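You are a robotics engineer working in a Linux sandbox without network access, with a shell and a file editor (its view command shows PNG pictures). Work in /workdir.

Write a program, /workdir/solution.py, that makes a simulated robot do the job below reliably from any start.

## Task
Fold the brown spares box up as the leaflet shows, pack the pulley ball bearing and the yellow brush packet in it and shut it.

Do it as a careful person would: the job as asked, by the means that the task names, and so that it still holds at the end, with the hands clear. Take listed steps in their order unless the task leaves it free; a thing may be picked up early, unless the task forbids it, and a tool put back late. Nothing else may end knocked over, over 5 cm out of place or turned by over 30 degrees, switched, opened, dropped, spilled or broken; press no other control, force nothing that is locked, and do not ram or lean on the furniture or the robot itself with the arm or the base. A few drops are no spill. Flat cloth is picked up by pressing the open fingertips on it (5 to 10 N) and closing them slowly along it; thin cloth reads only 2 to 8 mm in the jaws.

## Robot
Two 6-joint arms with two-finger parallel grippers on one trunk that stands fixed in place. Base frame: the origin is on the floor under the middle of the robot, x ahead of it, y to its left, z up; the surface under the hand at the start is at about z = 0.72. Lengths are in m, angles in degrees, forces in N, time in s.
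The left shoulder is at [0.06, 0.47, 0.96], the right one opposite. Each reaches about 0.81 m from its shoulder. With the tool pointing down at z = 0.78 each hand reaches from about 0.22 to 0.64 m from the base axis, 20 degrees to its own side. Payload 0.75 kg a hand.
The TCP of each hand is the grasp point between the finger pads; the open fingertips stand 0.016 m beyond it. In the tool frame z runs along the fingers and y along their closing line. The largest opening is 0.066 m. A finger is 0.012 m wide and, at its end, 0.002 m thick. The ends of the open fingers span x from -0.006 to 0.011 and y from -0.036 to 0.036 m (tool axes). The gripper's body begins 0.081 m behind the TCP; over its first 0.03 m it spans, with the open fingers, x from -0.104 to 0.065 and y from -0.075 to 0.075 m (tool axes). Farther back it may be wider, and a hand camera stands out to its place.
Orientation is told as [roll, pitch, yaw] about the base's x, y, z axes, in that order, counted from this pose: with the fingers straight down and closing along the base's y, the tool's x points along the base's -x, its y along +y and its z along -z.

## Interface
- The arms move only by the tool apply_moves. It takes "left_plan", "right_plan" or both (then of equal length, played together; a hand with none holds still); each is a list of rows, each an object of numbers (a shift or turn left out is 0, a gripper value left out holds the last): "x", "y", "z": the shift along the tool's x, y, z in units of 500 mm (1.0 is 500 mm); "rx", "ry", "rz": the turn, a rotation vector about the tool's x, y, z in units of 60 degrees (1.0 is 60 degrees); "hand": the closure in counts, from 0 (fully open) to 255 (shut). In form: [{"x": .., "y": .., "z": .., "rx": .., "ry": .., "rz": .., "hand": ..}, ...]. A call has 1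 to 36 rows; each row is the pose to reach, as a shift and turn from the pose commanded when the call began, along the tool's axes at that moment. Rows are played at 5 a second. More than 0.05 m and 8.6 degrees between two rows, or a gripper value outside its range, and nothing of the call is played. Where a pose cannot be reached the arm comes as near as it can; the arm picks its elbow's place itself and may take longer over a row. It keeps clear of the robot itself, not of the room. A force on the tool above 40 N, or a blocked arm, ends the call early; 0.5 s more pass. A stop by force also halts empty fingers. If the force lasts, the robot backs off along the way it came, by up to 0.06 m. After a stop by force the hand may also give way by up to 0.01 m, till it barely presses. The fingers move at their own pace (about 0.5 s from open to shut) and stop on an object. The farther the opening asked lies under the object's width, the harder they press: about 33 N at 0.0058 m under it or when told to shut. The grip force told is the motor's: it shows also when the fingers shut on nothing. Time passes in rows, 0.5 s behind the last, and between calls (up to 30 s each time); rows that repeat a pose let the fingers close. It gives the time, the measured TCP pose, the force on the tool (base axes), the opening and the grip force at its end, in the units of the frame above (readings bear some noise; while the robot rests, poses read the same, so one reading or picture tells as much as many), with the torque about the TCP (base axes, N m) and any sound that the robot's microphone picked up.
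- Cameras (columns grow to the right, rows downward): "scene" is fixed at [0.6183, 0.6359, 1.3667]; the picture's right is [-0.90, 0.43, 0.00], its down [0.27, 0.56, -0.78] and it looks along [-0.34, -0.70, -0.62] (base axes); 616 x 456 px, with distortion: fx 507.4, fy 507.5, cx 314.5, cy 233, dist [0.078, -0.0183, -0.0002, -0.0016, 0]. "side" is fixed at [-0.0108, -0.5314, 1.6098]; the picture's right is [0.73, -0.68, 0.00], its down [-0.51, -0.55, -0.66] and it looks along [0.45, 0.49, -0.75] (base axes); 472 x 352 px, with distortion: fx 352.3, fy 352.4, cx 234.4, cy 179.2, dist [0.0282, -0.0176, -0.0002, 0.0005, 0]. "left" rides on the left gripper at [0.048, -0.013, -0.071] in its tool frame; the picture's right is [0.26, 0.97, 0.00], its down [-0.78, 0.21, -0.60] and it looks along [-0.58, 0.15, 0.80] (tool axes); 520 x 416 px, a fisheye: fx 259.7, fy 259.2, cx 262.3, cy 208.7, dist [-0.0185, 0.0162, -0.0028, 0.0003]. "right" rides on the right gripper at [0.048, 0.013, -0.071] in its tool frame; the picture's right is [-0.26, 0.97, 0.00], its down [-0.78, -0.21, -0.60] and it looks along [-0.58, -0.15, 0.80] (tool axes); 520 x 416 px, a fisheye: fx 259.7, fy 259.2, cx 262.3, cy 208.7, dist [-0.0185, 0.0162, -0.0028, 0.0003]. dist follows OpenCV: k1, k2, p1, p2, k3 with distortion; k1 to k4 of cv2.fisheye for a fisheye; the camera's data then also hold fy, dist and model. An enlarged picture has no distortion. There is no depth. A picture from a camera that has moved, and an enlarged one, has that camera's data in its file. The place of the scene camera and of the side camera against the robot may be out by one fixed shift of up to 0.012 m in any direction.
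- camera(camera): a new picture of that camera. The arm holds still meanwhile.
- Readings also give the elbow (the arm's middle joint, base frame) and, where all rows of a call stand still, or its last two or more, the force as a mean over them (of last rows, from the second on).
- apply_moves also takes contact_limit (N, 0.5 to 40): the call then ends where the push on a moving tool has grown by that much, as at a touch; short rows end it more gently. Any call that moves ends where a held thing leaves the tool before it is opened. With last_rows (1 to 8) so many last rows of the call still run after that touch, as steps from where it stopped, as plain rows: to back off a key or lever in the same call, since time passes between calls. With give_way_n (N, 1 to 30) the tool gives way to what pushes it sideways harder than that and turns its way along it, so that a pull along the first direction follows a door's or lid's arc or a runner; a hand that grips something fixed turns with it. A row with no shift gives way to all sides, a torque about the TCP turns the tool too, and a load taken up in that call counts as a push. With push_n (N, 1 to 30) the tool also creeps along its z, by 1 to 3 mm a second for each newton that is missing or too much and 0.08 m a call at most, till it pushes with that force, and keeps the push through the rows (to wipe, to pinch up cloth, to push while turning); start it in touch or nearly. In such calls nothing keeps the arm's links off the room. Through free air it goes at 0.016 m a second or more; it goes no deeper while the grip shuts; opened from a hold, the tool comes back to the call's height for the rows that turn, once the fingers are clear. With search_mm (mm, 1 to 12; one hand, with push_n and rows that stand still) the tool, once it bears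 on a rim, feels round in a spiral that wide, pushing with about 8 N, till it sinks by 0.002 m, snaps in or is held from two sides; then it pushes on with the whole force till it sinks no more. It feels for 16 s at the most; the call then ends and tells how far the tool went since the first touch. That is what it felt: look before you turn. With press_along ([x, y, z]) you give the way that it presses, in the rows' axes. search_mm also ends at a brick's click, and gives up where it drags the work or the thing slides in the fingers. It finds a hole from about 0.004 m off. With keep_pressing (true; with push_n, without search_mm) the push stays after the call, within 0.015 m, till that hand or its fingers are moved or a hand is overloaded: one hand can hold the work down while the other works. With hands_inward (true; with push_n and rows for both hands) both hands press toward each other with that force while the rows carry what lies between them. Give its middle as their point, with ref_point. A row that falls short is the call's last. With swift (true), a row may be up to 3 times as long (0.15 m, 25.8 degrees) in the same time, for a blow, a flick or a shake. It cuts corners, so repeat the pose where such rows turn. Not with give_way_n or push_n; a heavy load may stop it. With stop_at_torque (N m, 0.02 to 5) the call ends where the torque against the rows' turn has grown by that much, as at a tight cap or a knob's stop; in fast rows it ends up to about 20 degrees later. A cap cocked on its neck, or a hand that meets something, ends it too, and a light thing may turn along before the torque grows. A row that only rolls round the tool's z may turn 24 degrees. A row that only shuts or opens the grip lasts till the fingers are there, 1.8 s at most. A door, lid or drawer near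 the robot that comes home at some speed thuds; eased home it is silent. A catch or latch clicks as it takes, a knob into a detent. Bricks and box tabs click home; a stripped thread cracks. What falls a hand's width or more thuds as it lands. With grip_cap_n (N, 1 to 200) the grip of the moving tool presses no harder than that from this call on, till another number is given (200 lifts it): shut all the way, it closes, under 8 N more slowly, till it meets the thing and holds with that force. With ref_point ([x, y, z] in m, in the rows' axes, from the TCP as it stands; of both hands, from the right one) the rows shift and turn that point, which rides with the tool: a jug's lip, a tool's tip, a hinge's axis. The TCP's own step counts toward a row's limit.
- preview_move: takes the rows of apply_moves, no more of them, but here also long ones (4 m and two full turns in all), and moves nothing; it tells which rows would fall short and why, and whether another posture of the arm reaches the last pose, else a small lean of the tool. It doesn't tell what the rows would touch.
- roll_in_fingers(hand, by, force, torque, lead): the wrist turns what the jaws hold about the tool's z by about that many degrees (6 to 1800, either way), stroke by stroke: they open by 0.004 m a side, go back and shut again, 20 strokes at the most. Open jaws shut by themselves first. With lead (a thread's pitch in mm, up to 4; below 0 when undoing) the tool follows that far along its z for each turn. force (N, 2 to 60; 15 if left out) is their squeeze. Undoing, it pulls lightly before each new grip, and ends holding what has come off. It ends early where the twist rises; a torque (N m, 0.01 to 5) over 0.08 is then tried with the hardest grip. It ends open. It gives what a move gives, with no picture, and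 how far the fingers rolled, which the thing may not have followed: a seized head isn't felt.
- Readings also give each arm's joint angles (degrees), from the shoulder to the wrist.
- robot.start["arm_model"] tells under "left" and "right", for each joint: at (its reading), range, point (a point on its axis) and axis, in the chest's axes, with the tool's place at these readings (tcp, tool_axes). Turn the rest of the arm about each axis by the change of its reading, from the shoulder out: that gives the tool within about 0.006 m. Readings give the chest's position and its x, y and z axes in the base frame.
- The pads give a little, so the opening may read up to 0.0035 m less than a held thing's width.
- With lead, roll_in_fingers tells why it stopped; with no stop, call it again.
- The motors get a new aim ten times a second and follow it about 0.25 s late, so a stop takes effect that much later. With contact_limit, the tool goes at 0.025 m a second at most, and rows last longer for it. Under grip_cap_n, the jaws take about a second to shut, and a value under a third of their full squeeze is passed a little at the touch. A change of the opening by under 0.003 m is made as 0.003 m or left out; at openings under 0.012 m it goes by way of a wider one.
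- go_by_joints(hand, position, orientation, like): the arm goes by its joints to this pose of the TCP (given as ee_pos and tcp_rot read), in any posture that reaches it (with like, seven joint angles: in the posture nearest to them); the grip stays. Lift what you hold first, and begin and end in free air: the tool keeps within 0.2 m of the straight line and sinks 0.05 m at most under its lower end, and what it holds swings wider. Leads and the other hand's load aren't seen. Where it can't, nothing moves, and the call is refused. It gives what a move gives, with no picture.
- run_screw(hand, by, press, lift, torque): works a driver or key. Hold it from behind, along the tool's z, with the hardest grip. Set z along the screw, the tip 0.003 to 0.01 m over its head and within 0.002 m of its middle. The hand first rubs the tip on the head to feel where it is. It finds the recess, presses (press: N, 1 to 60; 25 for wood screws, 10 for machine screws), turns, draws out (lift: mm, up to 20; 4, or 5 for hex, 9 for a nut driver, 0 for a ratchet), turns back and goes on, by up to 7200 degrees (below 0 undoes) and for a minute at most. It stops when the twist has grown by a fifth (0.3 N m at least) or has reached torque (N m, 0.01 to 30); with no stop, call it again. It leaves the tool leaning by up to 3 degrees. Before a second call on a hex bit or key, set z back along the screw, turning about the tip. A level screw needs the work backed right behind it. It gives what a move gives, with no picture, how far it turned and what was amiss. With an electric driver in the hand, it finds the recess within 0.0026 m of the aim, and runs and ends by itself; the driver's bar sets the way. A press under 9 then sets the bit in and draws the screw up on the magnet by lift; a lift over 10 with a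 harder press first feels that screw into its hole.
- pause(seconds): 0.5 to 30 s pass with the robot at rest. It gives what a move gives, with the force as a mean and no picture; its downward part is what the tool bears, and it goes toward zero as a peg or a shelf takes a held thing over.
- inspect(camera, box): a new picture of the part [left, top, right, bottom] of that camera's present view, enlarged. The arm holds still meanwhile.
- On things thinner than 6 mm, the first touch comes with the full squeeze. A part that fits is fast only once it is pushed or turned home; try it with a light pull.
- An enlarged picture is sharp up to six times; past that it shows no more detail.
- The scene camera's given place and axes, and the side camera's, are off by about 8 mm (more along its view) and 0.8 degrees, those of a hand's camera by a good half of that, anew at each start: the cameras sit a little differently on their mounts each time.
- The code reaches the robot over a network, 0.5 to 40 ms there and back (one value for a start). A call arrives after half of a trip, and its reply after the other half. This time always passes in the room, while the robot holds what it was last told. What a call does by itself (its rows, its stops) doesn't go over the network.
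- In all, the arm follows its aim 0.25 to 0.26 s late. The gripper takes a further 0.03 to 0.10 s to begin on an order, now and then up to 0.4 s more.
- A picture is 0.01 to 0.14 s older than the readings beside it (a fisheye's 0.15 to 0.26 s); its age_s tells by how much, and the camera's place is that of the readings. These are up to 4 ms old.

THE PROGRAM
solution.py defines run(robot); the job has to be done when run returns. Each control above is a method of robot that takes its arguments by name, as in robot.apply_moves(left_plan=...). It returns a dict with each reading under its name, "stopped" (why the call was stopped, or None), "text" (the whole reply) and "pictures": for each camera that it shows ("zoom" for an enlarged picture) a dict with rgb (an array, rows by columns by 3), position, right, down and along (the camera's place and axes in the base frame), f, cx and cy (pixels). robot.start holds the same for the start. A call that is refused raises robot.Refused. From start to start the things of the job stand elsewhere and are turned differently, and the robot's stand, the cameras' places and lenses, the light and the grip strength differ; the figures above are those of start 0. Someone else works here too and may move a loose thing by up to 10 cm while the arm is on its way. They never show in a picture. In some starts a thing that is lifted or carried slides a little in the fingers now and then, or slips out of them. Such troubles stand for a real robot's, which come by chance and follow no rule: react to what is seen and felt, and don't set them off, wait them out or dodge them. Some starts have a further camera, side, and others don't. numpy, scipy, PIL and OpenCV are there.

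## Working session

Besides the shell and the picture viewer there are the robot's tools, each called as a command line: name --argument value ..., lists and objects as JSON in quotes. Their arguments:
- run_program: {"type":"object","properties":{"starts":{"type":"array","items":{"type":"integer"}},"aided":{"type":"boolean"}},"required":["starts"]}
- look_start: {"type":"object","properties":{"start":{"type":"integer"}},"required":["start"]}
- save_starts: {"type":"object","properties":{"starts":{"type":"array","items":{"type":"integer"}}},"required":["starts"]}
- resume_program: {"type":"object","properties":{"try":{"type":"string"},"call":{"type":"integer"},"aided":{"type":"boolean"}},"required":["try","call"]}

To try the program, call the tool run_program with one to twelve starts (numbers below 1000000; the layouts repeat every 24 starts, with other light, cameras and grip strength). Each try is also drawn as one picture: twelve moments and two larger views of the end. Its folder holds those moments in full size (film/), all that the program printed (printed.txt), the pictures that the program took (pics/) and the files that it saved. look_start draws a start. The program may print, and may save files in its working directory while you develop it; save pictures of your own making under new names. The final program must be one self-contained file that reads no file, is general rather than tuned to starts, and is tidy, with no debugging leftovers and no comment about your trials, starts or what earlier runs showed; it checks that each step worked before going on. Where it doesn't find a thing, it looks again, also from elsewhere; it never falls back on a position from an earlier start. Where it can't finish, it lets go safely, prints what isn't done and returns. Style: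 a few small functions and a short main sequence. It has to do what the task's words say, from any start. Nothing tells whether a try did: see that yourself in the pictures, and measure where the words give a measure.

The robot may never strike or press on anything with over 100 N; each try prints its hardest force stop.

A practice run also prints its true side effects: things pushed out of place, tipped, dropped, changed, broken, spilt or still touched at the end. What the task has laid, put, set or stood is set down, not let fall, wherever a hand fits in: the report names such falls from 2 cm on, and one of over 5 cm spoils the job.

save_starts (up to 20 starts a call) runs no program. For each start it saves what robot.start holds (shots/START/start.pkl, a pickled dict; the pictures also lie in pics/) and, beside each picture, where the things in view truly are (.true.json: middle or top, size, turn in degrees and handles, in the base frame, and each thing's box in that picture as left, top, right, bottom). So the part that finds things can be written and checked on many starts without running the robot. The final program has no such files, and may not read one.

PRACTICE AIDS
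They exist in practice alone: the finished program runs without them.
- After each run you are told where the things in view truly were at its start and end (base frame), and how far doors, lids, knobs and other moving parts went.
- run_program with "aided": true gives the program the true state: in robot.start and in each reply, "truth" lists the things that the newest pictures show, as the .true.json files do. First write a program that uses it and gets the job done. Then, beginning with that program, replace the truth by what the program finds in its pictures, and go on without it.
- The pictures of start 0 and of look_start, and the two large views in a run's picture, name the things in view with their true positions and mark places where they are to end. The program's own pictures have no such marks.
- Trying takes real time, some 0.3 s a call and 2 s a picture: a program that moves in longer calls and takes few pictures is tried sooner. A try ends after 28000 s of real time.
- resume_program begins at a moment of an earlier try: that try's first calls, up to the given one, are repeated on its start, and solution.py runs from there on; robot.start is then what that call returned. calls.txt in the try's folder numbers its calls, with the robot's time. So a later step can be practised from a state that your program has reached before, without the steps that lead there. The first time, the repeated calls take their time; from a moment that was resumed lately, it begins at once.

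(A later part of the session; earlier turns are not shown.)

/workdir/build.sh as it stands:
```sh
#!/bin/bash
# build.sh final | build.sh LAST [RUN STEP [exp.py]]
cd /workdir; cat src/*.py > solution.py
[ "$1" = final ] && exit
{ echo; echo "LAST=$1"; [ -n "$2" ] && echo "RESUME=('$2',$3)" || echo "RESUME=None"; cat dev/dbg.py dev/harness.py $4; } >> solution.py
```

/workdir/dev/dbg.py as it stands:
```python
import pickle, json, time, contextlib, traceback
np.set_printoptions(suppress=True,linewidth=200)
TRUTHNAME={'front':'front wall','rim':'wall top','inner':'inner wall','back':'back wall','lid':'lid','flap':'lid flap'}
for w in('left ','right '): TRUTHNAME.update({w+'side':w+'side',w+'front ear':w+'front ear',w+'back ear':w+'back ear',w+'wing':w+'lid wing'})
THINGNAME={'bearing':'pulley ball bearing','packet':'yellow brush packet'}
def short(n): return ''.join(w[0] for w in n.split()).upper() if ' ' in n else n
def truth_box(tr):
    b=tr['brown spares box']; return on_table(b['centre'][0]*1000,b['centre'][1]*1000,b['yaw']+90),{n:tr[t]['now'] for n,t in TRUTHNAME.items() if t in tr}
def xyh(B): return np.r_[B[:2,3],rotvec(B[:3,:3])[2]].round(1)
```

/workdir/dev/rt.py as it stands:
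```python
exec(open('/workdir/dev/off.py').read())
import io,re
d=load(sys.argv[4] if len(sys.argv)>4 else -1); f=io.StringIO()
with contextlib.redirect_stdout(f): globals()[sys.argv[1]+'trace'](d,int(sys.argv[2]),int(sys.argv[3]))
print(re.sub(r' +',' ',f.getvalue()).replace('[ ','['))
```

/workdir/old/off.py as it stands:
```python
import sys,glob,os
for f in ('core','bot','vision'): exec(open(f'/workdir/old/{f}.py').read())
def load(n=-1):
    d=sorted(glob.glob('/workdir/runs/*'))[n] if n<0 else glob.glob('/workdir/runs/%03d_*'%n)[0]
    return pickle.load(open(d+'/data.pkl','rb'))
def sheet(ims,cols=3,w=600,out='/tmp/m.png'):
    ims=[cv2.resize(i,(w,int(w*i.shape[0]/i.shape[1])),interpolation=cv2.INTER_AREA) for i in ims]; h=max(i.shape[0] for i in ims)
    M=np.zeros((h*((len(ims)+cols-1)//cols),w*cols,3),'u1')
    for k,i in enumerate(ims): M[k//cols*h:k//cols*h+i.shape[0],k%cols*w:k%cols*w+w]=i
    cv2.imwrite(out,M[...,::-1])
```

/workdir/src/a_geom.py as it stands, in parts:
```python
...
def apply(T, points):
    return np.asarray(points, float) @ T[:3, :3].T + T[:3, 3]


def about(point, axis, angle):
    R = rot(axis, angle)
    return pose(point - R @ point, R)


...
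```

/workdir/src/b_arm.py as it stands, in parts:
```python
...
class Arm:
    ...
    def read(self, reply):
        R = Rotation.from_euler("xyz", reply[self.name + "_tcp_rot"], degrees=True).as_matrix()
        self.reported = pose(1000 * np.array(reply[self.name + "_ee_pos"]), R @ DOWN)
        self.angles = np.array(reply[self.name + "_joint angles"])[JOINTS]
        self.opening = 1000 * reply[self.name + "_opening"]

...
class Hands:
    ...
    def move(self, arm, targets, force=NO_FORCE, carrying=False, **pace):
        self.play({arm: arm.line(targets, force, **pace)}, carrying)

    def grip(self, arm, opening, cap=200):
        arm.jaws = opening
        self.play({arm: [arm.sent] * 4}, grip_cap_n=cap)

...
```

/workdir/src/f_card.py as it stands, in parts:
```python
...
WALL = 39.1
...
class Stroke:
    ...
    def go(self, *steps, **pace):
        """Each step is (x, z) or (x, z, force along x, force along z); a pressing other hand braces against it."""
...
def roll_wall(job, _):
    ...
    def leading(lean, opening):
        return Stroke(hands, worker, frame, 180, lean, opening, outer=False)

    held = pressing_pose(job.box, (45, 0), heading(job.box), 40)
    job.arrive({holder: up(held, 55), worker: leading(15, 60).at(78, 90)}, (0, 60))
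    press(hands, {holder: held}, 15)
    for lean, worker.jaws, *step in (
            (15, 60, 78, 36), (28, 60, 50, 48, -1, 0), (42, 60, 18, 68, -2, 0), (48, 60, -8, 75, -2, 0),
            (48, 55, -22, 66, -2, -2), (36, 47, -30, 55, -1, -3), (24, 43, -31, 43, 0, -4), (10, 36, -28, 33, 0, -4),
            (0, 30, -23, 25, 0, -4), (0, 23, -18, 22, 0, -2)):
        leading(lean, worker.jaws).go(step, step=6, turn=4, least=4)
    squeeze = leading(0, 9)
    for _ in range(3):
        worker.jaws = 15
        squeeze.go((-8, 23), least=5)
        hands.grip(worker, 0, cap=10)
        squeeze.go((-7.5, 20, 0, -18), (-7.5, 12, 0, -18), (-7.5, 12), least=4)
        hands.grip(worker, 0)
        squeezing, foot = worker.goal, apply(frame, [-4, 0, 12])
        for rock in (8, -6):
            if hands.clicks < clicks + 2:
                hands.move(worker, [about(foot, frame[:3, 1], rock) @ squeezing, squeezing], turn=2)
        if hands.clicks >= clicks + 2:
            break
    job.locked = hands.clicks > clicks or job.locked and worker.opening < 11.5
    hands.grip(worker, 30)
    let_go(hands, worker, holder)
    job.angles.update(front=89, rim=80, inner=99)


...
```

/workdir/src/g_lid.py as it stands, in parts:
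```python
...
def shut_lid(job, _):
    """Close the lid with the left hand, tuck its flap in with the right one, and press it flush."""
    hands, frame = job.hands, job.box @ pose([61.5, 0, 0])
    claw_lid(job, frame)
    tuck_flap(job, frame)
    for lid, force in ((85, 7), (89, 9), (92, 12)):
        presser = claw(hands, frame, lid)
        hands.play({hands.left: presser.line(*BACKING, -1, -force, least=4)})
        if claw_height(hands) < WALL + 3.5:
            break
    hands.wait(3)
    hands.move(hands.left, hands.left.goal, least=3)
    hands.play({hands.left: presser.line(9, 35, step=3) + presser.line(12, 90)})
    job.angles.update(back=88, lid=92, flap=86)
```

View /workdir/runs/060_start3/film.png

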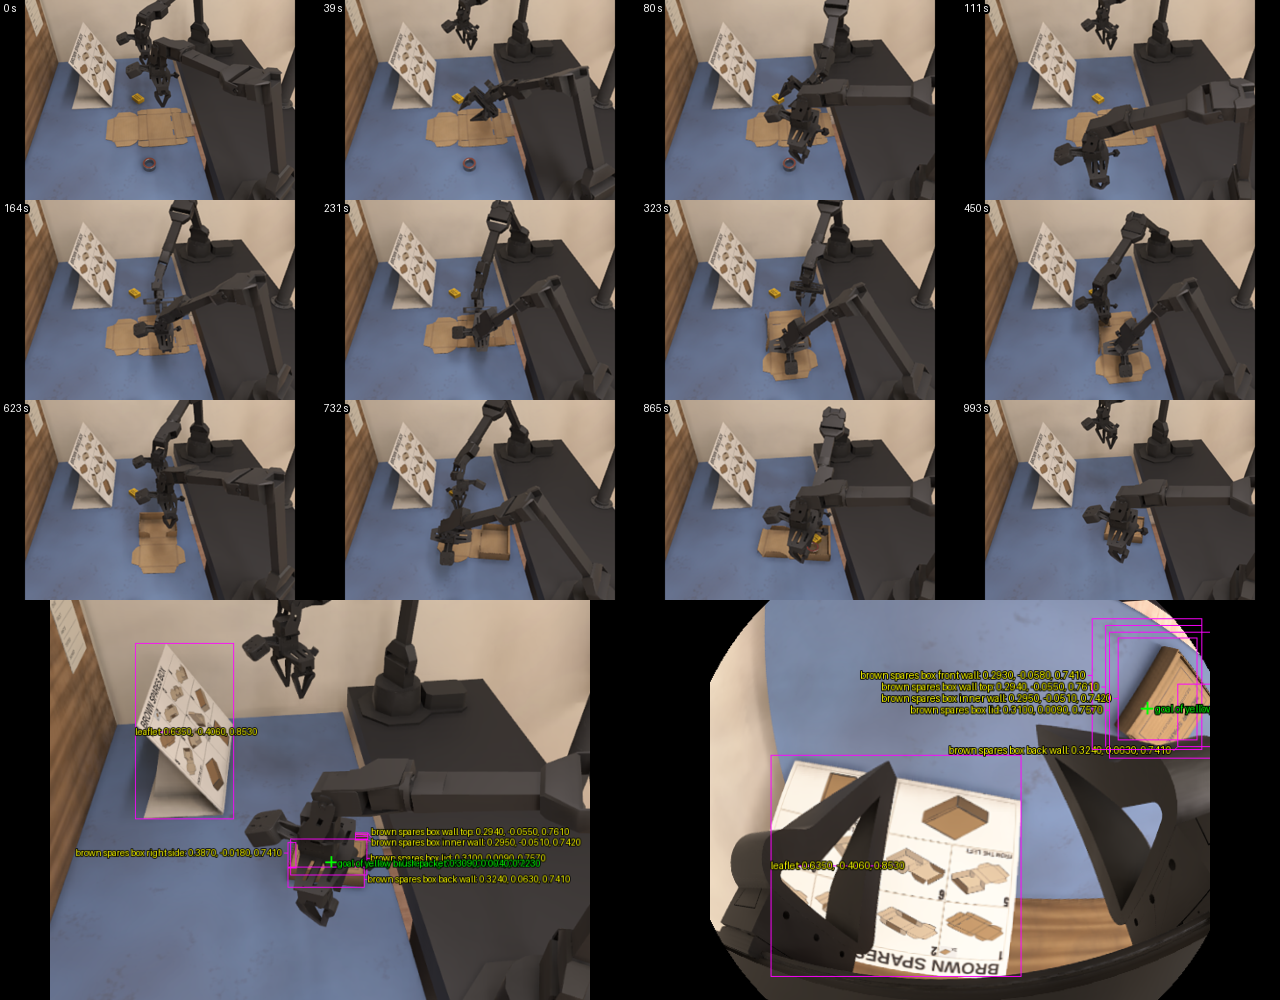

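```bash
cd /workdir; cat runs/059*/log.txt; python dev/rt.py roll 272 310 '059*'
```

```text
STEP 9 roll the inner wall in call 267 t=580
  * call 291 heard click, click
  #299 look [341.9  20.1  89.5] off [0.9 5.1 0.5] pur 0.99 front=88(89) rim=80(79) inner=99(100)
Not done fold up the flap
calls 300 sim 642 real 82 cpu 2 20:40:08
END front=89 rim=79 inner=100 back=0 lid=-0 flap=-0 LS=88 LFE=90 LBE=85 LW=0 RS=88 RFE=90 RBE=85 RW=0
272 lead [13 64] [12 68] trail [57 24] F [1 3] op60 | 70 15 3 ear 90 hinge [14 45] edge [15 82] [339 15 89] t 0 
273 lead [-16 74] [-14 75] trail [24 30] F [6 5] op60 | 89 19 5 ear 90 hinge [-2 47] edge [-16 81] [339 15 89] t 0 
274 lead [-29 64] [-28 66] trail [8 23] F [8 8] op55 | 91 36 13 ear 92 hinge [-5 46] edge [-33 70] [339 15 89] t 0 
275 lead [-35 53] [-36 55] trail [3 26] F [6 3] op47 | 91 58 13 ear 96 hinge [-6 44] edge [-41 56] [339 15 89] t 0 
276 lead [-37 41] [-37 43] trail [2 24] F [7 7] op43 | 91 79 14 ear 97 hinge [-7 42] edge [-44 39] [339 15 89] t 0 
277 lead [-36 33] [-34 33] trail [0 27] F [7 6] op36 | 91 94 14 ear 95 hinge [-7 40] edge [-42 28] [339 15 89] t 0 
278 lead [-33 27] [-29 25] trail [-2 27] F [10 8] op31 | 88 98 25 ear 91 hinge [-6 40] edge [-37 20] [339 15 89] t 0 
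279 lead [-26 24] [-24 22] trail [-3 24] F [-4 11] op24 | 89 98 39 ear 91 hinge [-6 40] edge [-31 13] [339 15 89] t 0 
280 lead [-20 24] [-18 23] trail [-4 24] F [-14 -5] op17 | 89 98 58 ear 90 hinge [-6 40] edge [-22 7] [339 15 89] t 0 
281 lead [-20 24] [-18 23] trail [-3 24] F [-13 -7] op17 | 89 98 58 ear 90 hinge [-6 40] edge [-22 7] [339 15 89] t 0 
282 lead [-22 17] [-18 12] trail [-3 17] F [0 12] op19 | 89 98 58 ear 90 hinge [-6 40] edge [-22 7] [340 15 89] t 0 
283 lead [-22 17] [-18 12] trail [-3 17] F [1 13] op18 | 88 96 61 ear 89 hinge [-6 40] edge [-21 7] [340 15 89] t 0 
284 lead [-17 18] [-15 12] trail [-4 18] F [14 9] op13 | 90 73 95 ear 91 hinge [-7 43] edge [-14 7] [340 15 89] t 0 
285 lead [-11 16] [-12 12] trail [-3 16] F [-8 2] op8 | 90 69 111 ear 90 hinge [-6 43] edge [-6 6] [340 16 89] t 0 
286 lead [-17 21] [-16 23] trail [-2 21] F [-4 -7] op16 | 88 71 93 ear 89 hinge [-5 43] edge [-16 8] [340 16 89] t 0 
287 lead [-16 22] [-16 23] trail [-3 22] F [-4 -1] op13 | 89 74 96 ear 89 hinge [-6 43] edge [-13 7] [340 15 89] t 0 
288 lead [-18 12] [-16 12] trail [-4 11] F [3 7] op14 | 89 74 97 ear 89 hinge [-6 43] edge [-12 7] [340 15 89] t 0 
289 lead [-12 11] [-12 12] trail [-3 11] F [4 7] op8 | 90 70 110 ear 90 hinge [-6 43] edge [-6 6] [340 16 89] t 0 
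290 lead [-12 10] [-12 12] trail [-3 10] F [12 3] op8 | 90 79 102 ear 90 hinge [-6 42] edge [-6 5] [340 16 89] t 0 
291 lead [-11 10] [-12 12] trail [-3 10] F [-14 0] op8 | 90 79 101 ear 90 hinge [-6 42] edge [-6 5] [340 16 89] t 0 click, click
292 lead [-22 10] [-23 12] trail [8 10] F [-12 -6] op30 | 89 79 100 ear 90 hinge [-6 42] edge [-7 5] [340 16 89] t 0 
293 lead [-24 62] [-24 62] trail [6 62] F [-1 -6] op30 | 89 79 100 ear 90 hinge [-6 42] edge [-7 5] [341 15 89] t 0 
294 lead [-24 119] [-24 119] trail [7 119] F [-1 -6] op30 | 89 79 100 ear 90 hinge [-6 42] edge [-7 5] [341 15 89] t 0 
295 lead [-16 173] [-17 174] trail [50 173] F [-10 -3] op66 | 89 79 100 ear 90 hinge [-6 42] edge [-7 5] [341 15 89] t 0 
296 lead [-16 173] [-17 174] trail [50 173] F [-11 -2] op66 | 89 79 100 ear 90 hinge [-6 42] edge [-7 5] [341 15 89] t 0 
298 lead [-16 174] [-17 174] trail [50 174] F [-10 -3] op66 | 89 79 100 ear 90 hinge [-6 42] edge [-7 5] [341 15 89] t 0 
300 lead [257 253] [258 251] trail [316 252] F [-3 0] op66 | 89 79 100 ear 90 hinge [-6 42] edge [-7 5] [341 15 89] t 0 

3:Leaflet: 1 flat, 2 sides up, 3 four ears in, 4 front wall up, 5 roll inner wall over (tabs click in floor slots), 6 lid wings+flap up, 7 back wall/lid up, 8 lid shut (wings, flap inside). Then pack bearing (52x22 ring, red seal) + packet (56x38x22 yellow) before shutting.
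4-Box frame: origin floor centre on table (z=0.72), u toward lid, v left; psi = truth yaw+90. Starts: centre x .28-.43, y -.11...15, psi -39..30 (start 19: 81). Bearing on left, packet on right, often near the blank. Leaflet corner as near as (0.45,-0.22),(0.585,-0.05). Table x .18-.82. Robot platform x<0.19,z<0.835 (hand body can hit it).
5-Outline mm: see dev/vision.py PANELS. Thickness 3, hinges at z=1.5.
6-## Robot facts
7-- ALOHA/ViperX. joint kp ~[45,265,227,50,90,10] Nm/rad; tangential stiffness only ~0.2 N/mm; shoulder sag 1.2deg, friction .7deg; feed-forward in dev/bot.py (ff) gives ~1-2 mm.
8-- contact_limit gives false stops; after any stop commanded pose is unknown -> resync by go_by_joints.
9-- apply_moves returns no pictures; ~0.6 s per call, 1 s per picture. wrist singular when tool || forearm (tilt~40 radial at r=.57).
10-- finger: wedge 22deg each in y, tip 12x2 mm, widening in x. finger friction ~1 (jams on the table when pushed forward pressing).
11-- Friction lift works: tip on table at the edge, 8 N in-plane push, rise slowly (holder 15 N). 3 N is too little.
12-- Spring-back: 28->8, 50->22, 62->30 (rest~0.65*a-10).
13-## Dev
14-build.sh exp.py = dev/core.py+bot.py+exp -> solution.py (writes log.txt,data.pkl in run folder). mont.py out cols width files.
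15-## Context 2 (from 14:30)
--
```

```bash
cd /workdir
python - <<'E'
import re
p='src/f_card.py'; s=open(p).read()
old=s[s.index("    squeeze = leading(0, 9)\n"):s.index("    job.locked = hands.clicks")]
new='''    squeeze = leading(0, 9)
    for _ in range(4):
        worker.jaws = 15
        squeeze.go((-8, 22), least=5)
        hands.grip(worker, 0)
        hands.grip(worker, 0, cap=9)
        squeeze.go((-7.5, 19, 0, -18), (-7.5, 11, 0, -18), (-7.5, 11), least=4)
        hands.grip(worker, 0)
        squeezing, foot = worker.goal, apply(frame, [-4, 0, 11])
        for rock in (8, -6):
            if hands.clicks < clicks + 2:
                hands.move(worker, [about(foot, frame[:3, 1], rock) @ squeezing, squeezing], turn=2)
        if hands.clicks >= clicks + 2:
            break
'''
open(p,'w').write(s.replace(old,new))
p='src/g_lid.py'; s=open(p).read()
s=s.replace("for lid, force in ((85, 7), (89, 9), (92, 12)):","for lid, force in ((84, 6), (87, 7), (89, 8), (91, 10), (93, 13)):").replace("< WALL + 3.5:","< WALL + 5.5:")
open(p,'w').write(s)
E
./build.sh 9 058_start21 9
```

```text
(no output)
```

resume_program --try "058_start21" --call 267 --aided true

```text
start 21: the program ran to its end; ended at 643 s after 36 calls; force stops 0; side effects: none; picture: runs/061_start21/film.png
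truly, at the start (base frame, m): brown spares box middle [0.377, 0.069, 0.721], turned -61.0 degrees; pulley ball bearing middle [0.311, 0.265, 0.731], turned -132.0 degrees; brown spares box inside top [0.379, 0.07, 0.723], turned -61.0 degrees; yellow brush packet middle [0.549, -0.236, 0.731], turned -103.0 degrees; brown spares box left back ear middle [0.399, 0.196, 0.721], turned to 0.0 degrees (shut 90.0, open 0.0); brown spares box left side middle [0.328, 0.158, 0.721], turned to 0.0 degrees (shut 90.0, open 0.0); brown spares box left lid wing middle [0.473, 0.226, 0.721], turned to 0.0 degrees (shut 90.0, open 0.0); brown spares box back wall middle [0.448, 0.108, 0.721], turned to -0.0 degrees (shut 90.0, open 0.0); brown spares box left front ear middle [0.256, 0.118, 0.721], turned to -0.0 degrees (shut 90.0, open 0.0); brown spares box lid middle [0.515, 0.144, 0.721], turned to -0.0 degrees (shut 90.0, open 0.0); brown spares box front wall middle [0.306, 0.03, 0.721], turned to -0.0 degrees (shut 90.0, open 0.0); brown spares box wall top middle [0.286, 0.019, 0.721], turned to -0.0 degrees (shut 90.0, open 0.0); brown spares box lid flap middle [0.578, 0.179, 0.721], turned to 0.0 degrees (shut 90.0, open 0.0); brown spares box right back ear middle [0.496, 0.019, 0.721], turned to 0.0 degrees (shut 90.0, open 0.0); brown spares box inner wall middle [0.266, 0.008, 0.721], turned to 0.0 degrees (shut 90.0, open 0.0); brown spares box right side middle [0.426, -0.02, 0.721], turned to 0.0 degrees (shut 90.0, open 0.0)
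truly, at the end (base frame, m): brown spares box middle [0.342, 0.015, 0.721], turned -1.0 degrees; pulley ball bearing middle [0.309, 0.372, 0.731], turned -136.0 degrees; brown spares box inside top [0.342, 0.017, 0.723], turned -1.0 degrees; yellow brush packet middle [0.549, -0.236, 0.731], turned -103.0 degrees; brown spares box lid flap middle [0.344, 0.244, 0.722], turned to -0.0 degrees (shut 90.0, open 0.0); brown spares box lid middle [0.343, 0.173, 0.722], turned to -0.1 degrees (shut 90.0, open 0.0); brown spares box right lid wing middle [0.435, 0.174, 0.722], turned to 0.1 degrees (shut 90.0, open 0.0); brown spares box left lid wing middle [0.252, 0.176, 0.722], turned to 0.0 degrees (shut 90.0, open 0.0); brown spares box back wall middle [0.343, 0.097, 0.722], turned to 0.1 degrees (shut 90.0, open 0.0); brown spares box right back ear middle [0.402, 0.075, 0.741], turned to 85.1 degrees (shut 90.0, open 0.0); brown spares box left back ear middle [0.283, 0.076, 0.741], turned to 85.2 degrees (shut 90.0, open 0.0); brown spares box wall top middle [0.341, -0.043, 0.761], turned to 82.4 degrees (shut 90.0, open 0.0); brown spares box front wall middle [0.341, -0.047, 0.741], turned to 89.3 degrees (shut 90.0, open 0.0); brown spares box inner wall middle [0.341, -0.039, 0.742], turned to 96.5 degrees (shut 90.0, open 0.0); brown spares box right front ear middle [0.399, -0.044, 0.742], turned to 89.5 degrees (shut 90.0, open 0.0); brown spares box left front ear middle [0.283, -0.042, 0.742], turned to 89.5 degrees (shut 90.0, open 0.0)
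truly, parts that move: brown spares box left back ear turns from 90 (shut) to 0 (open) degrees: 0 at the start, 0 to 85.2 on the way, 85.2 at the end; brown spares box left side turns from 90 (shut) to 0 (open) degrees: 0 at the start, 0 to 90.3 on the way, 88.4 at the end; brown spares box left lid wing turns from 90 (shut) to 0 (open) degrees: 0 at the start, 0 to 0 on the way, 0 at the end; brown spares box back wall turns from 90 (shut) to 0 (open) degrees: -0 at the start, -0 to 1 on the way, 0.1 at the end; brown spares box left front ear turns from 90 (shut) to 0 (open) degrees: -0 at the start, -0 to 97.4 on the way, 89.5 at the end; brown spares box lid turns from 90 (shut) to 0 (open) degrees: -0 at the start, -0.2 to -0 on the way, -0.1 at the end; brown spares box front wall turns from 90 (shut) to 0 (open) degrees: -0 at the start, -0 to 91 on the way, 89.3 at the end; brown spares box wall top turns from 90 (shut) to 0 (open) degrees: -0 at the start, -0 to 98.3 on the way, 82.4 at the end
```

```bash
cd /workdir; cat runs/061*/log.txt; python dev/rt.py roll 279 300
```

```text
STEP 9 roll the inner wall in call 267 t=580
  * call 279 stopped row 4 (right hand): the held thing left the tool; the commanded 
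  * call 291 heard click, click
  #302 look [342.9  19.9  89.8] off [0.9 4.9 0.8] pur 1.00 front=87(89) rim=80(82) inner=99(96)
Not done fold up the flap
calls 303 sim 643 real 74 cpu 1 21:00:44
END front=89 rim=82 inner=96 back=0 lid=-0 flap=-0 LS=88 LFE=90 LBE=85 LW=0 RS=88 RFE=90 RBE=85 RW=0
279 lead [-26 23] [-24 22] trail [-2 23] F [3 1] op24 | 88 97 47 ear 89 hinge [-5 40] edge [-28 11] [340 15 89] t 0 
280 lead [-25 23] [-24 22] trail [-1 23] F [2 6] op24 | 88 97 48 ear 89 hinge [-5 40] edge [-27 11] [340 15 89] t 0 
281 lead [-21 23] [-18 22] trail [-4 23] F [-16 -8] op17 | 90 97 57 ear 90 hinge [-7 40] edge [-23 7] [340 15 89] t 0 
282 lead [-20 24] [-17 22] trail [-4 24] F [-10 -6] op16 | 88 96 60 ear 89 hinge [-6 40] edge [-21 7] [340 15 89] t 1 
283 lead [-19 24] [-17 22] trail [-3 24] F [-13 -7] op16 | 88 97 60 ear 89 hinge [-6 40] edge [-21 7] [340 15 89] t 1 
284 lead [-22 18] [-18 11] trail [-3 18] F [-2 8] op19 | 88 97 60 ear 89 hinge [-6 40] edge [-21 7] [340 15 89] t 0 
285 lead [-21 18] [-18 11] trail [-4 18] F [-1 8] op18 | 88 93 65 ear 89 hinge [-6 40] edge [-20 7] [340 15 89] t 0 
286 lead [-16 19] [-14 11] trail [-4 19] F [17 8] op12 | 91 71 99 ear 91 hinge [-7 43] edge [-13 7] [340 16 89] t 0 
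287 lead [-11 17] [-12 11] trail [-3 17] F [-8 1] op8 | 90 69 111 ear 90 hinge [-6 43] edge [-6 6] [341 16 89] t 0 
288 lead [-16 23] [-15 22] trail [-2 23] F [-10 -10] op14 | 88 73 94 ear 89 hinge [-5 43] edge [-15 7] [341 16 89] t 0 
289 lead [-12 25] [-12 22] trail [-4 25] F [-5 -2] op8 | 90 69 111 ear 90 hinge [-6 43] edge [-6 6] [341 16 89] t 1 
290 lead [-12 25] [-13 22] trail [-4 25] F [-2 -1] op9 | 90 69 111 ear 90 hinge [-6 43] edge [-6 6] [341 16 89] t 1 
291 lead [-12 7] [-12 11] trail [-3 7] F [6 -2] op9 | 89 83 97 ear 90 hinge [-6 41] edge [-6 5] [341 16 89] t 0 click, click
292 lead [-11 7] [-12 11] trail [-3 7] F [6 -2] op8 | 89 83 98 ear 90 hinge [-6 41] edge [-6 5] [341 16 89] t 0 
293 lead [-22 8] [-23 11] trail [8 8] F [5 -1] op30 | 89 82 96 ear 90 hinge [-6 42] edge [-7 5] [341 16 89] t 0 
294 lead [-28 67] [-24 61] trail [2 66] F [-1 -5] op30 | 89 82 96 ear 90 hinge [-6 42] edge [-7 5] [342 15 89] t 0 
295 lead [-27 67] [-24 61] trail [3 66] F [-1 -7] op30 | 89 82 96 ear 90 hinge [-6 42] edge [-7 5] [342 15 89] t 0 
296 lead [-17 97] [-24 61] trail [14 98] F [-2 -6] op30 | 89 82 96 ear 90 hinge [-6 42] edge [-7 5] [342 15 89] t 0 
297 lead [-18 120] [-17 118] trail [13 121] F [-3 -6] op30 | 89 82 96 ear 90 hinge [-6 42] edge [-7 5] [342 15 89] t 0 
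298 lead [-16 174] [-17 174] trail [49 174] F [-12 -3] op66 | 89 82 96 ear 90 hinge [-6 42] edge [-7 5] [342 15 89] t 0 
299 lead [-16 174] [-17 174] trail [50 174] F [-11 -2] op66 | 89 82 96 ear 90 hinge [-6 42] edge [-7 5] [342 15 89] t 0 
```

```bash
cd /workdir; ./build.sh 99; cat dev/summ.py
```

```text
import sys,glob,re
# summ.py RUN: one line per start, then whatever looks odd
for r in sorted(glob.glob('/workdir/runs/%s_*'%sys.argv[1])):
    L=[re.sub(r' +',' ',l.strip()).replace('[ ','[') for l in open(r+'/log.txt')]; out=[]; odd=[]; k='s'
    for l in L:
        if l.startswith('STEP'): k=l.split()[1]; out.append('|%s@%s'%(k,l.split()[-2]))
        elif ' look ' in l:
            a=re.sub(r'.*pur \S+','',l).split(); key={'2':'LS','3':'RS','4':'LFE','5':'LBE','6':'RFE','7':'RBE','8':'front|rim|inner','9':'front|rim|inner','10':'flap','11':'RW','12':'LW','15':'back|lid','16':'back|lid|flap'}.get(k,'-')
            v='/'.join(re.sub(r'.*\((.*)\)|.*=(.*)',lambda m:m[1] or m[2],x) for x in a if re.match('(%s)='%key,x))
            if v: out.append(v)
            off=re.search(r'off \[(.*?)\]',l)
            if off and max(abs(float(x)) for x in off[1].split())>7: odd.append(l)
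        elif 'click' in l: out.append('c'*l.count('click'))
        elif 'left the tool' in l and k in('9','16') or ' spot ' in l and 'NO' not in l or 'survey' in l or l.startswith('Trouble: stopped'): pass
        elif l.startswith('calls') or l.startswith('The box is'): out.append(l[:30])
        else: odd.append(k+': '+l[:150])
    print('==',r[14:],' '.join(out)); [print('   ',l) for l in odd]
```

run_program --starts '[24,25,26,28,29,30,31,32,38,43]' --aided true

```text
start 24: the program ran to its end; ended at 1341 s after 669 calls; force stops 1, the hardest at 40 N; side effects: none; picture: runs/062_start24/film.png
truly, at the start (base frame, m): brown spares box middle [0.343, 0.021, 0.721], turned -81.0 degrees; pulley ball bearing middle [0.32, 0.236, 0.731], turned -49.0 degrees; brown spares box inside top [0.344, 0.021, 0.723], turned -81.0 degrees; yellow brush packet middle [0.394, -0.184, 0.731], turned -33.0 degrees; brown spares box left side middle [0.326, 0.121, 0.721], turned to 0.0 degrees (shut 90.0, open 0.0); brown spares box left back ear middle [0.405, 0.133, 0.721], turned to 0.0 degrees (shut 90.0, open 0.0); brown spares box right side middle [0.359, -0.079, 0.721], turned to 0.0 degrees (shut 90.0, open 0.0); brown spares box left front ear middle [0.245, 0.107, 0.721], turned to -0.0 degrees (shut 90.0, open 0.0); brown spares box right front ear middle [0.278, -0.092, 0.721], turned to -0.0 degrees (shut 90.0, open 0.0); brown spares box right back ear middle [0.439, -0.065, 0.721], turned to 0.0 degrees (shut 90.0, open 0.0); brown spares box back wall middle [0.423, 0.034, 0.721], turned to -0.0 degrees (shut 90.0, open 0.0); brown spares box front wall middle [0.262, 0.007, 0.721], turned to -0.0 degrees (shut 90.0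, open 0.0); brown spares box wall top middle [0.24, 0.004, 0.721], turned to -0.0 degrees (shut 90.0, open 0.0); brown spares box left lid wing middle [0.485, 0.137, 0.721], turned to 0.0 degrees (shut 90.0, open 0.0); brown spares box inner wall middle [0.218, 0.0, 0.721], turned to 0.0 degrees (shut 90.0, open 0.0); brown spares box lid middle [0.498, 0.047, 0.721], turned to -0.0 degrees (shut 90.0, open 0.0)
truly, at the end (base frame, m): brown spares box middle [0.305, -0.022, 0.721], turned -13.0 degrees; pulley ball bearing middle [0.269, -0.016, 0.734], turned 48.0 degrees; brown spares box inside top [0.305, -0.021, 0.723], turned -13.0 degrees; yellow brush packet middle [0.324, -0.022, 0.734], turned 63.0 degrees; brown spares box right front ear middle [0.349, -0.092, 0.742], turned to 89.9 degrees (shut 90.0, open 0.0); brown spares box wall top middle [0.292, -0.08, 0.761], turned to 83.6 degrees (shut 90.0, open 0.0); brown spares box front wall middle [0.291, -0.083, 0.741], turned to 89.2 degrees (shut 90.0, open 0.0); brown spares box inner wall middle [0.293, -0.076, 0.742], turned to 95.3 degrees (shut 90.0, open 0.0); brown spares box lid flap middle [0.299, -0.049, 0.764], turned to 52.3 degrees (shut 90.0, open 0.0); brown spares box back wall middle [0.322, 0.054, 0.733], turned to 34.3 degrees (shut 90.0, open 0.0); brown spares box left front ear middle [0.236, -0.066, 0.742], turned to 89.9 degrees (shut 90.0, open 0.0); brown spares box right side middle [0.385, -0.04, 0.741], turned to 88.0 degrees (shut 90.0, open 0.0); brown spares box lid middle [0.314, 0.016, 0.758], turned to 130.3 degrees (shut 90.0, open 0.0); brown spares box left lid wing middle [0.243, 0.026, 0.746], turned to 112.2 degrees (shut 90.0, open 0.0); brown spares box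 right lid wing middle [0.382, -0.006, 0.746], turned to 112.4 degrees (shut 90.0, open 0.0); brown spares box left back ear middle [0.236, 0.03, 0.741], turned to 172.0 degrees (shut 90.0, open 0.0)
truly, parts that move: brown spares box left side turns from 90 (shut) to 0 (open) degrees: 0 at the start, -0.1 to 145.2 on the way, 87.9 at the end; brown spares box left back ear turns from 90 (shut) to 0 (open) degrees: 0 at the start, -25.9 to 172 on the way, 172 at the end; brown spares box right side turns from 90 (shut) to 0 (open) degrees: 0 at the start, -0.1 to 145.4 on the way, 88 at the end; brown spares box left front ear turns from 90 (shut) to 0 (open) degrees: -0 at the start, -25.9 to 149.6 on the way, 89.9 at the end; brown spares box right front ear turns from 90 (shut) to 0 (open) degrees: -0 at the start, -26.5 to 150.5 on the way, 89.9 at the end; brown spares box right back ear turns from 90 (shut) to 0 (open) degrees: 0 at the start, -26.5 to 172 on the way, 172 at the end; brown spares box back wall turns from 90 (shut) to 0 (open) degrees: -0 at the start, -0.2 to 66.6 on the way, 34.3 at the end; brown spares box front wall turns from 90 (shut) to 0 (open) degrees: -0 at the start, -0.1 to 92.7 on the way, 89.2 at the end

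start 25: the program ran to its end; ended at 1430 s after 693 calls; force stops 0; side effects: none; picture: runs/062_start25/film.png
truly, at the start (base frame, m): brown spares box middle [0.364, -0.024, 0.721], turned -83.0 degrees; pulley ball bearing middle [0.324, 0.164, 0.731], turned -160.0 degrees; brown spares box inside top [0.365, -0.024, 0.723], turned -83.0 degrees; yellow brush packet middle [0.423, -0.178, 0.731], turned 115.0 degrees; brown spares box right front ear middle [0.295, -0.134, 0.721], turned to -0.0 degrees (shut 90.0, open 0.0); brown spares box right side middle [0.376, -0.124, 0.721], turned to 0.0 degrees (shut 90.0, open 0.0); brown spares box front wall middle [0.283, -0.034, 0.721], turned to -0.0 degrees (shut 90.0, open 0.0); brown spares box wall top middle [0.26, -0.037, 0.721], turned to -0.0 degrees (shut 90.0, open 0.0); brown spares box inner wall middle [0.238, -0.04, 0.721], turned to 0.0 degrees (shut 90.0, open 0.0); brown spares box left side middle [0.351, 0.076, 0.721], turned to 0.0 degrees (shut 90.0, open 0.0); brown spares box right back ear middle [0.456, -0.114, 0.721], turned to 0.0 degrees (shut 90.0, open 0.0); brown spares box left front ear middle [0.269, 0.066, 0.721], turned to -0.0 degrees (shut 90.0, open 0.0); brown spares box left back ear middle [0.431, 0.086, 0.721], turned to 0.0 degrees (shut 90.0, open 0.0); brown spares box back wall middle [0.444, -0.014, 0.721], turned to -0.0 degrees (shut 90.0, open 0.0); brown spares box right lid wing middle [0.534, -0.094, 0.721], turned to 0.0 degrees (shut 90.0, open 0.0); brown spares box left lid wing middle [0.51, 0.087, 0.721], turned to 0.0 degrees (shut 90.0, open 0.0)
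truly, at the end (base frame, m): brown spares box middle [0.299, -0.009, 0.721], turned -14.0 degrees; pulley ball bearing middle [0.28, 0.006, 0.734], turned -73.0 degrees; brown spares box inside top [0.3, -0.008, 0.723], turned -14.0 degrees; yellow brush packet middle [0.337, -0.011, 0.734], turned -154.0 degrees; brown spares box lid flap middle [0.352, 0.204, 0.736], turned to 66.6 degrees (shut 90.0, open 0.0); brown spares box left lid wing middle [0.264, 0.164, 0.736], turned to 94.9 degrees (shut 90.0, open 0.0); brown spares box lid middle [0.337, 0.143, 0.722], turned to -0.2 degrees (shut 90.0, open 0.0); brown spares box right lid wing middle [0.411, 0.128, 0.736], turned to 94.8 degrees (shut 90.0, open 0.0); brown spares box right front ear middle [0.34, -0.08, 0.74], turned to 89.5 degrees (shut 90.0, open 0.0); brown spares box wall top middle [0.285, -0.066, 0.761], turned to 88.8 degrees (shut 90.0, open 0.0); brown spares box front wall middle [0.284, -0.069, 0.741], turned to 89.2 degrees (shut 90.0, open 0.0); brown spares box inner wall middle [0.286, -0.062, 0.741], turned to 90.1 degrees (shut 90.0, open 0.0); brown spares box back wall middle [0.319, 0.07, 0.722], turned to 0.2 degrees (shut 90.0, open 0.0); brown spares box left back ear middle [0.256, 0.063, 0.741], turned to 86.0 degrees (shut 90.0, open 0.0); brown spares box right back ear middle [0.371, 0.034, 0.74], turned to 87.5 degrees (shut 90.0, open 0.0); leaflet middle [0.699, -0.273, 0.853], turned -94.0 degrees
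truly, parts that move: brown spares box right front ear turns from 90 (shut) to 0 (open) degrees: -0 at the start, -21.9 to 150.5 on the way, 89.5 at the end; brown spares box right side turns from 90 (shut) to 0 (open) degrees: 0 at the start, -0.1 to 143.7 on the way, 91.6 at the end; brown spares box front wall turns from 90 (shut) to 0 (open) degrees: -0 at the start, -0.1 to 92.2 on the way, 89.2 at the end; brown spares box wall top turns from 90 (shut) to 0 (open) degrees: -0 at the start, -0 to 97.6 on the way, 88.8 at the end; brown spares box inner wall turns from 90 (shut) to 0 (open) degrees: 0 at the start, 0 to 108.7 on the way, 90.1 at the end; brown spares box left side turns from 90 (shut) to 0 (open) degrees: 0 at the start, 0 to 143.4 on the way, 88.8 at the end; brown spares box right back ear turns from 90 (shut) to 0 (open) degrees: 0 at the start, -21.9 to 150.4 on the way, 87.5 at the end; brown spares box left front ear turns from 90 (shut) to 0 (open) degrees: -0 at the start, -21.1 to 149.6 on the way, 89.5 at the end

start 26: the program ran to its end; ended at 1114 s after 574 calls; force stops 2, the hardest at 43 N; side effects: none; picture: runs/062_start26/film.png
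truly, at the start (base frame, m): brown spares box middle [0.382, 0.117, 0.721], turned -118.0 degrees; pulley ball bearing middle [0.453, 0.305, 0.731], turned 26.0 degrees; brown spares box inside top [0.384, 0.116, 0.723], turned -118.0 degrees; yellow brush packet middle [0.482, -0.14, 0.731], turned 180.0 degrees; brown spares box left front ear middle [0.357, 0.244, 0.721], turned to -0.0 degrees (shut 90.0, open 0.0); brown spares box right back ear middle [0.406, -0.01, 0.721], turned to 0.0 degrees (shut 90.0, open 0.0); brown spares box right side middle [0.335, 0.027, 0.721], turned to 0.0 degrees (shut 90.0, open 0.0); brown spares box left side middle [0.43, 0.206, 0.721], turned to 0.0 degrees (shut 90.0, open 0.0); brown spares box right lid wing middle [0.481, -0.039, 0.721], turned to 0.0 degrees (shut 90.0, open 0.0); brown spares box inner wall middle [0.27, 0.176, 0.721], turned to 0.0 degrees (shut 90.0, open 0.0); brown spares box wall top middle [0.29, 0.165, 0.721], turned to -0.0 degrees (shut 90.0, open 0.0); brown spares box front wall middle [0.31, 0.155, 0.721], turned to -0.0 degrees (shut 90.0, open 0.0); brown spares box right front ear middle [0.262, 0.066, 0.721], turned to -0.0 degrees (shut 90.0, open 0.0); brown spares box back wall middle [0.454, 0.078, 0.721], turned to -0.0 degrees (shut 90.0, open 0.0); brown spares box left back ear middle [0.501, 0.168, 0.721], turned to 0.0 degrees (shut 90.0, open 0.0); brown spares box lid middle [0.521, 0.043, 0.721], turned to -0.0 degrees (shut 90.0, open 0.0)
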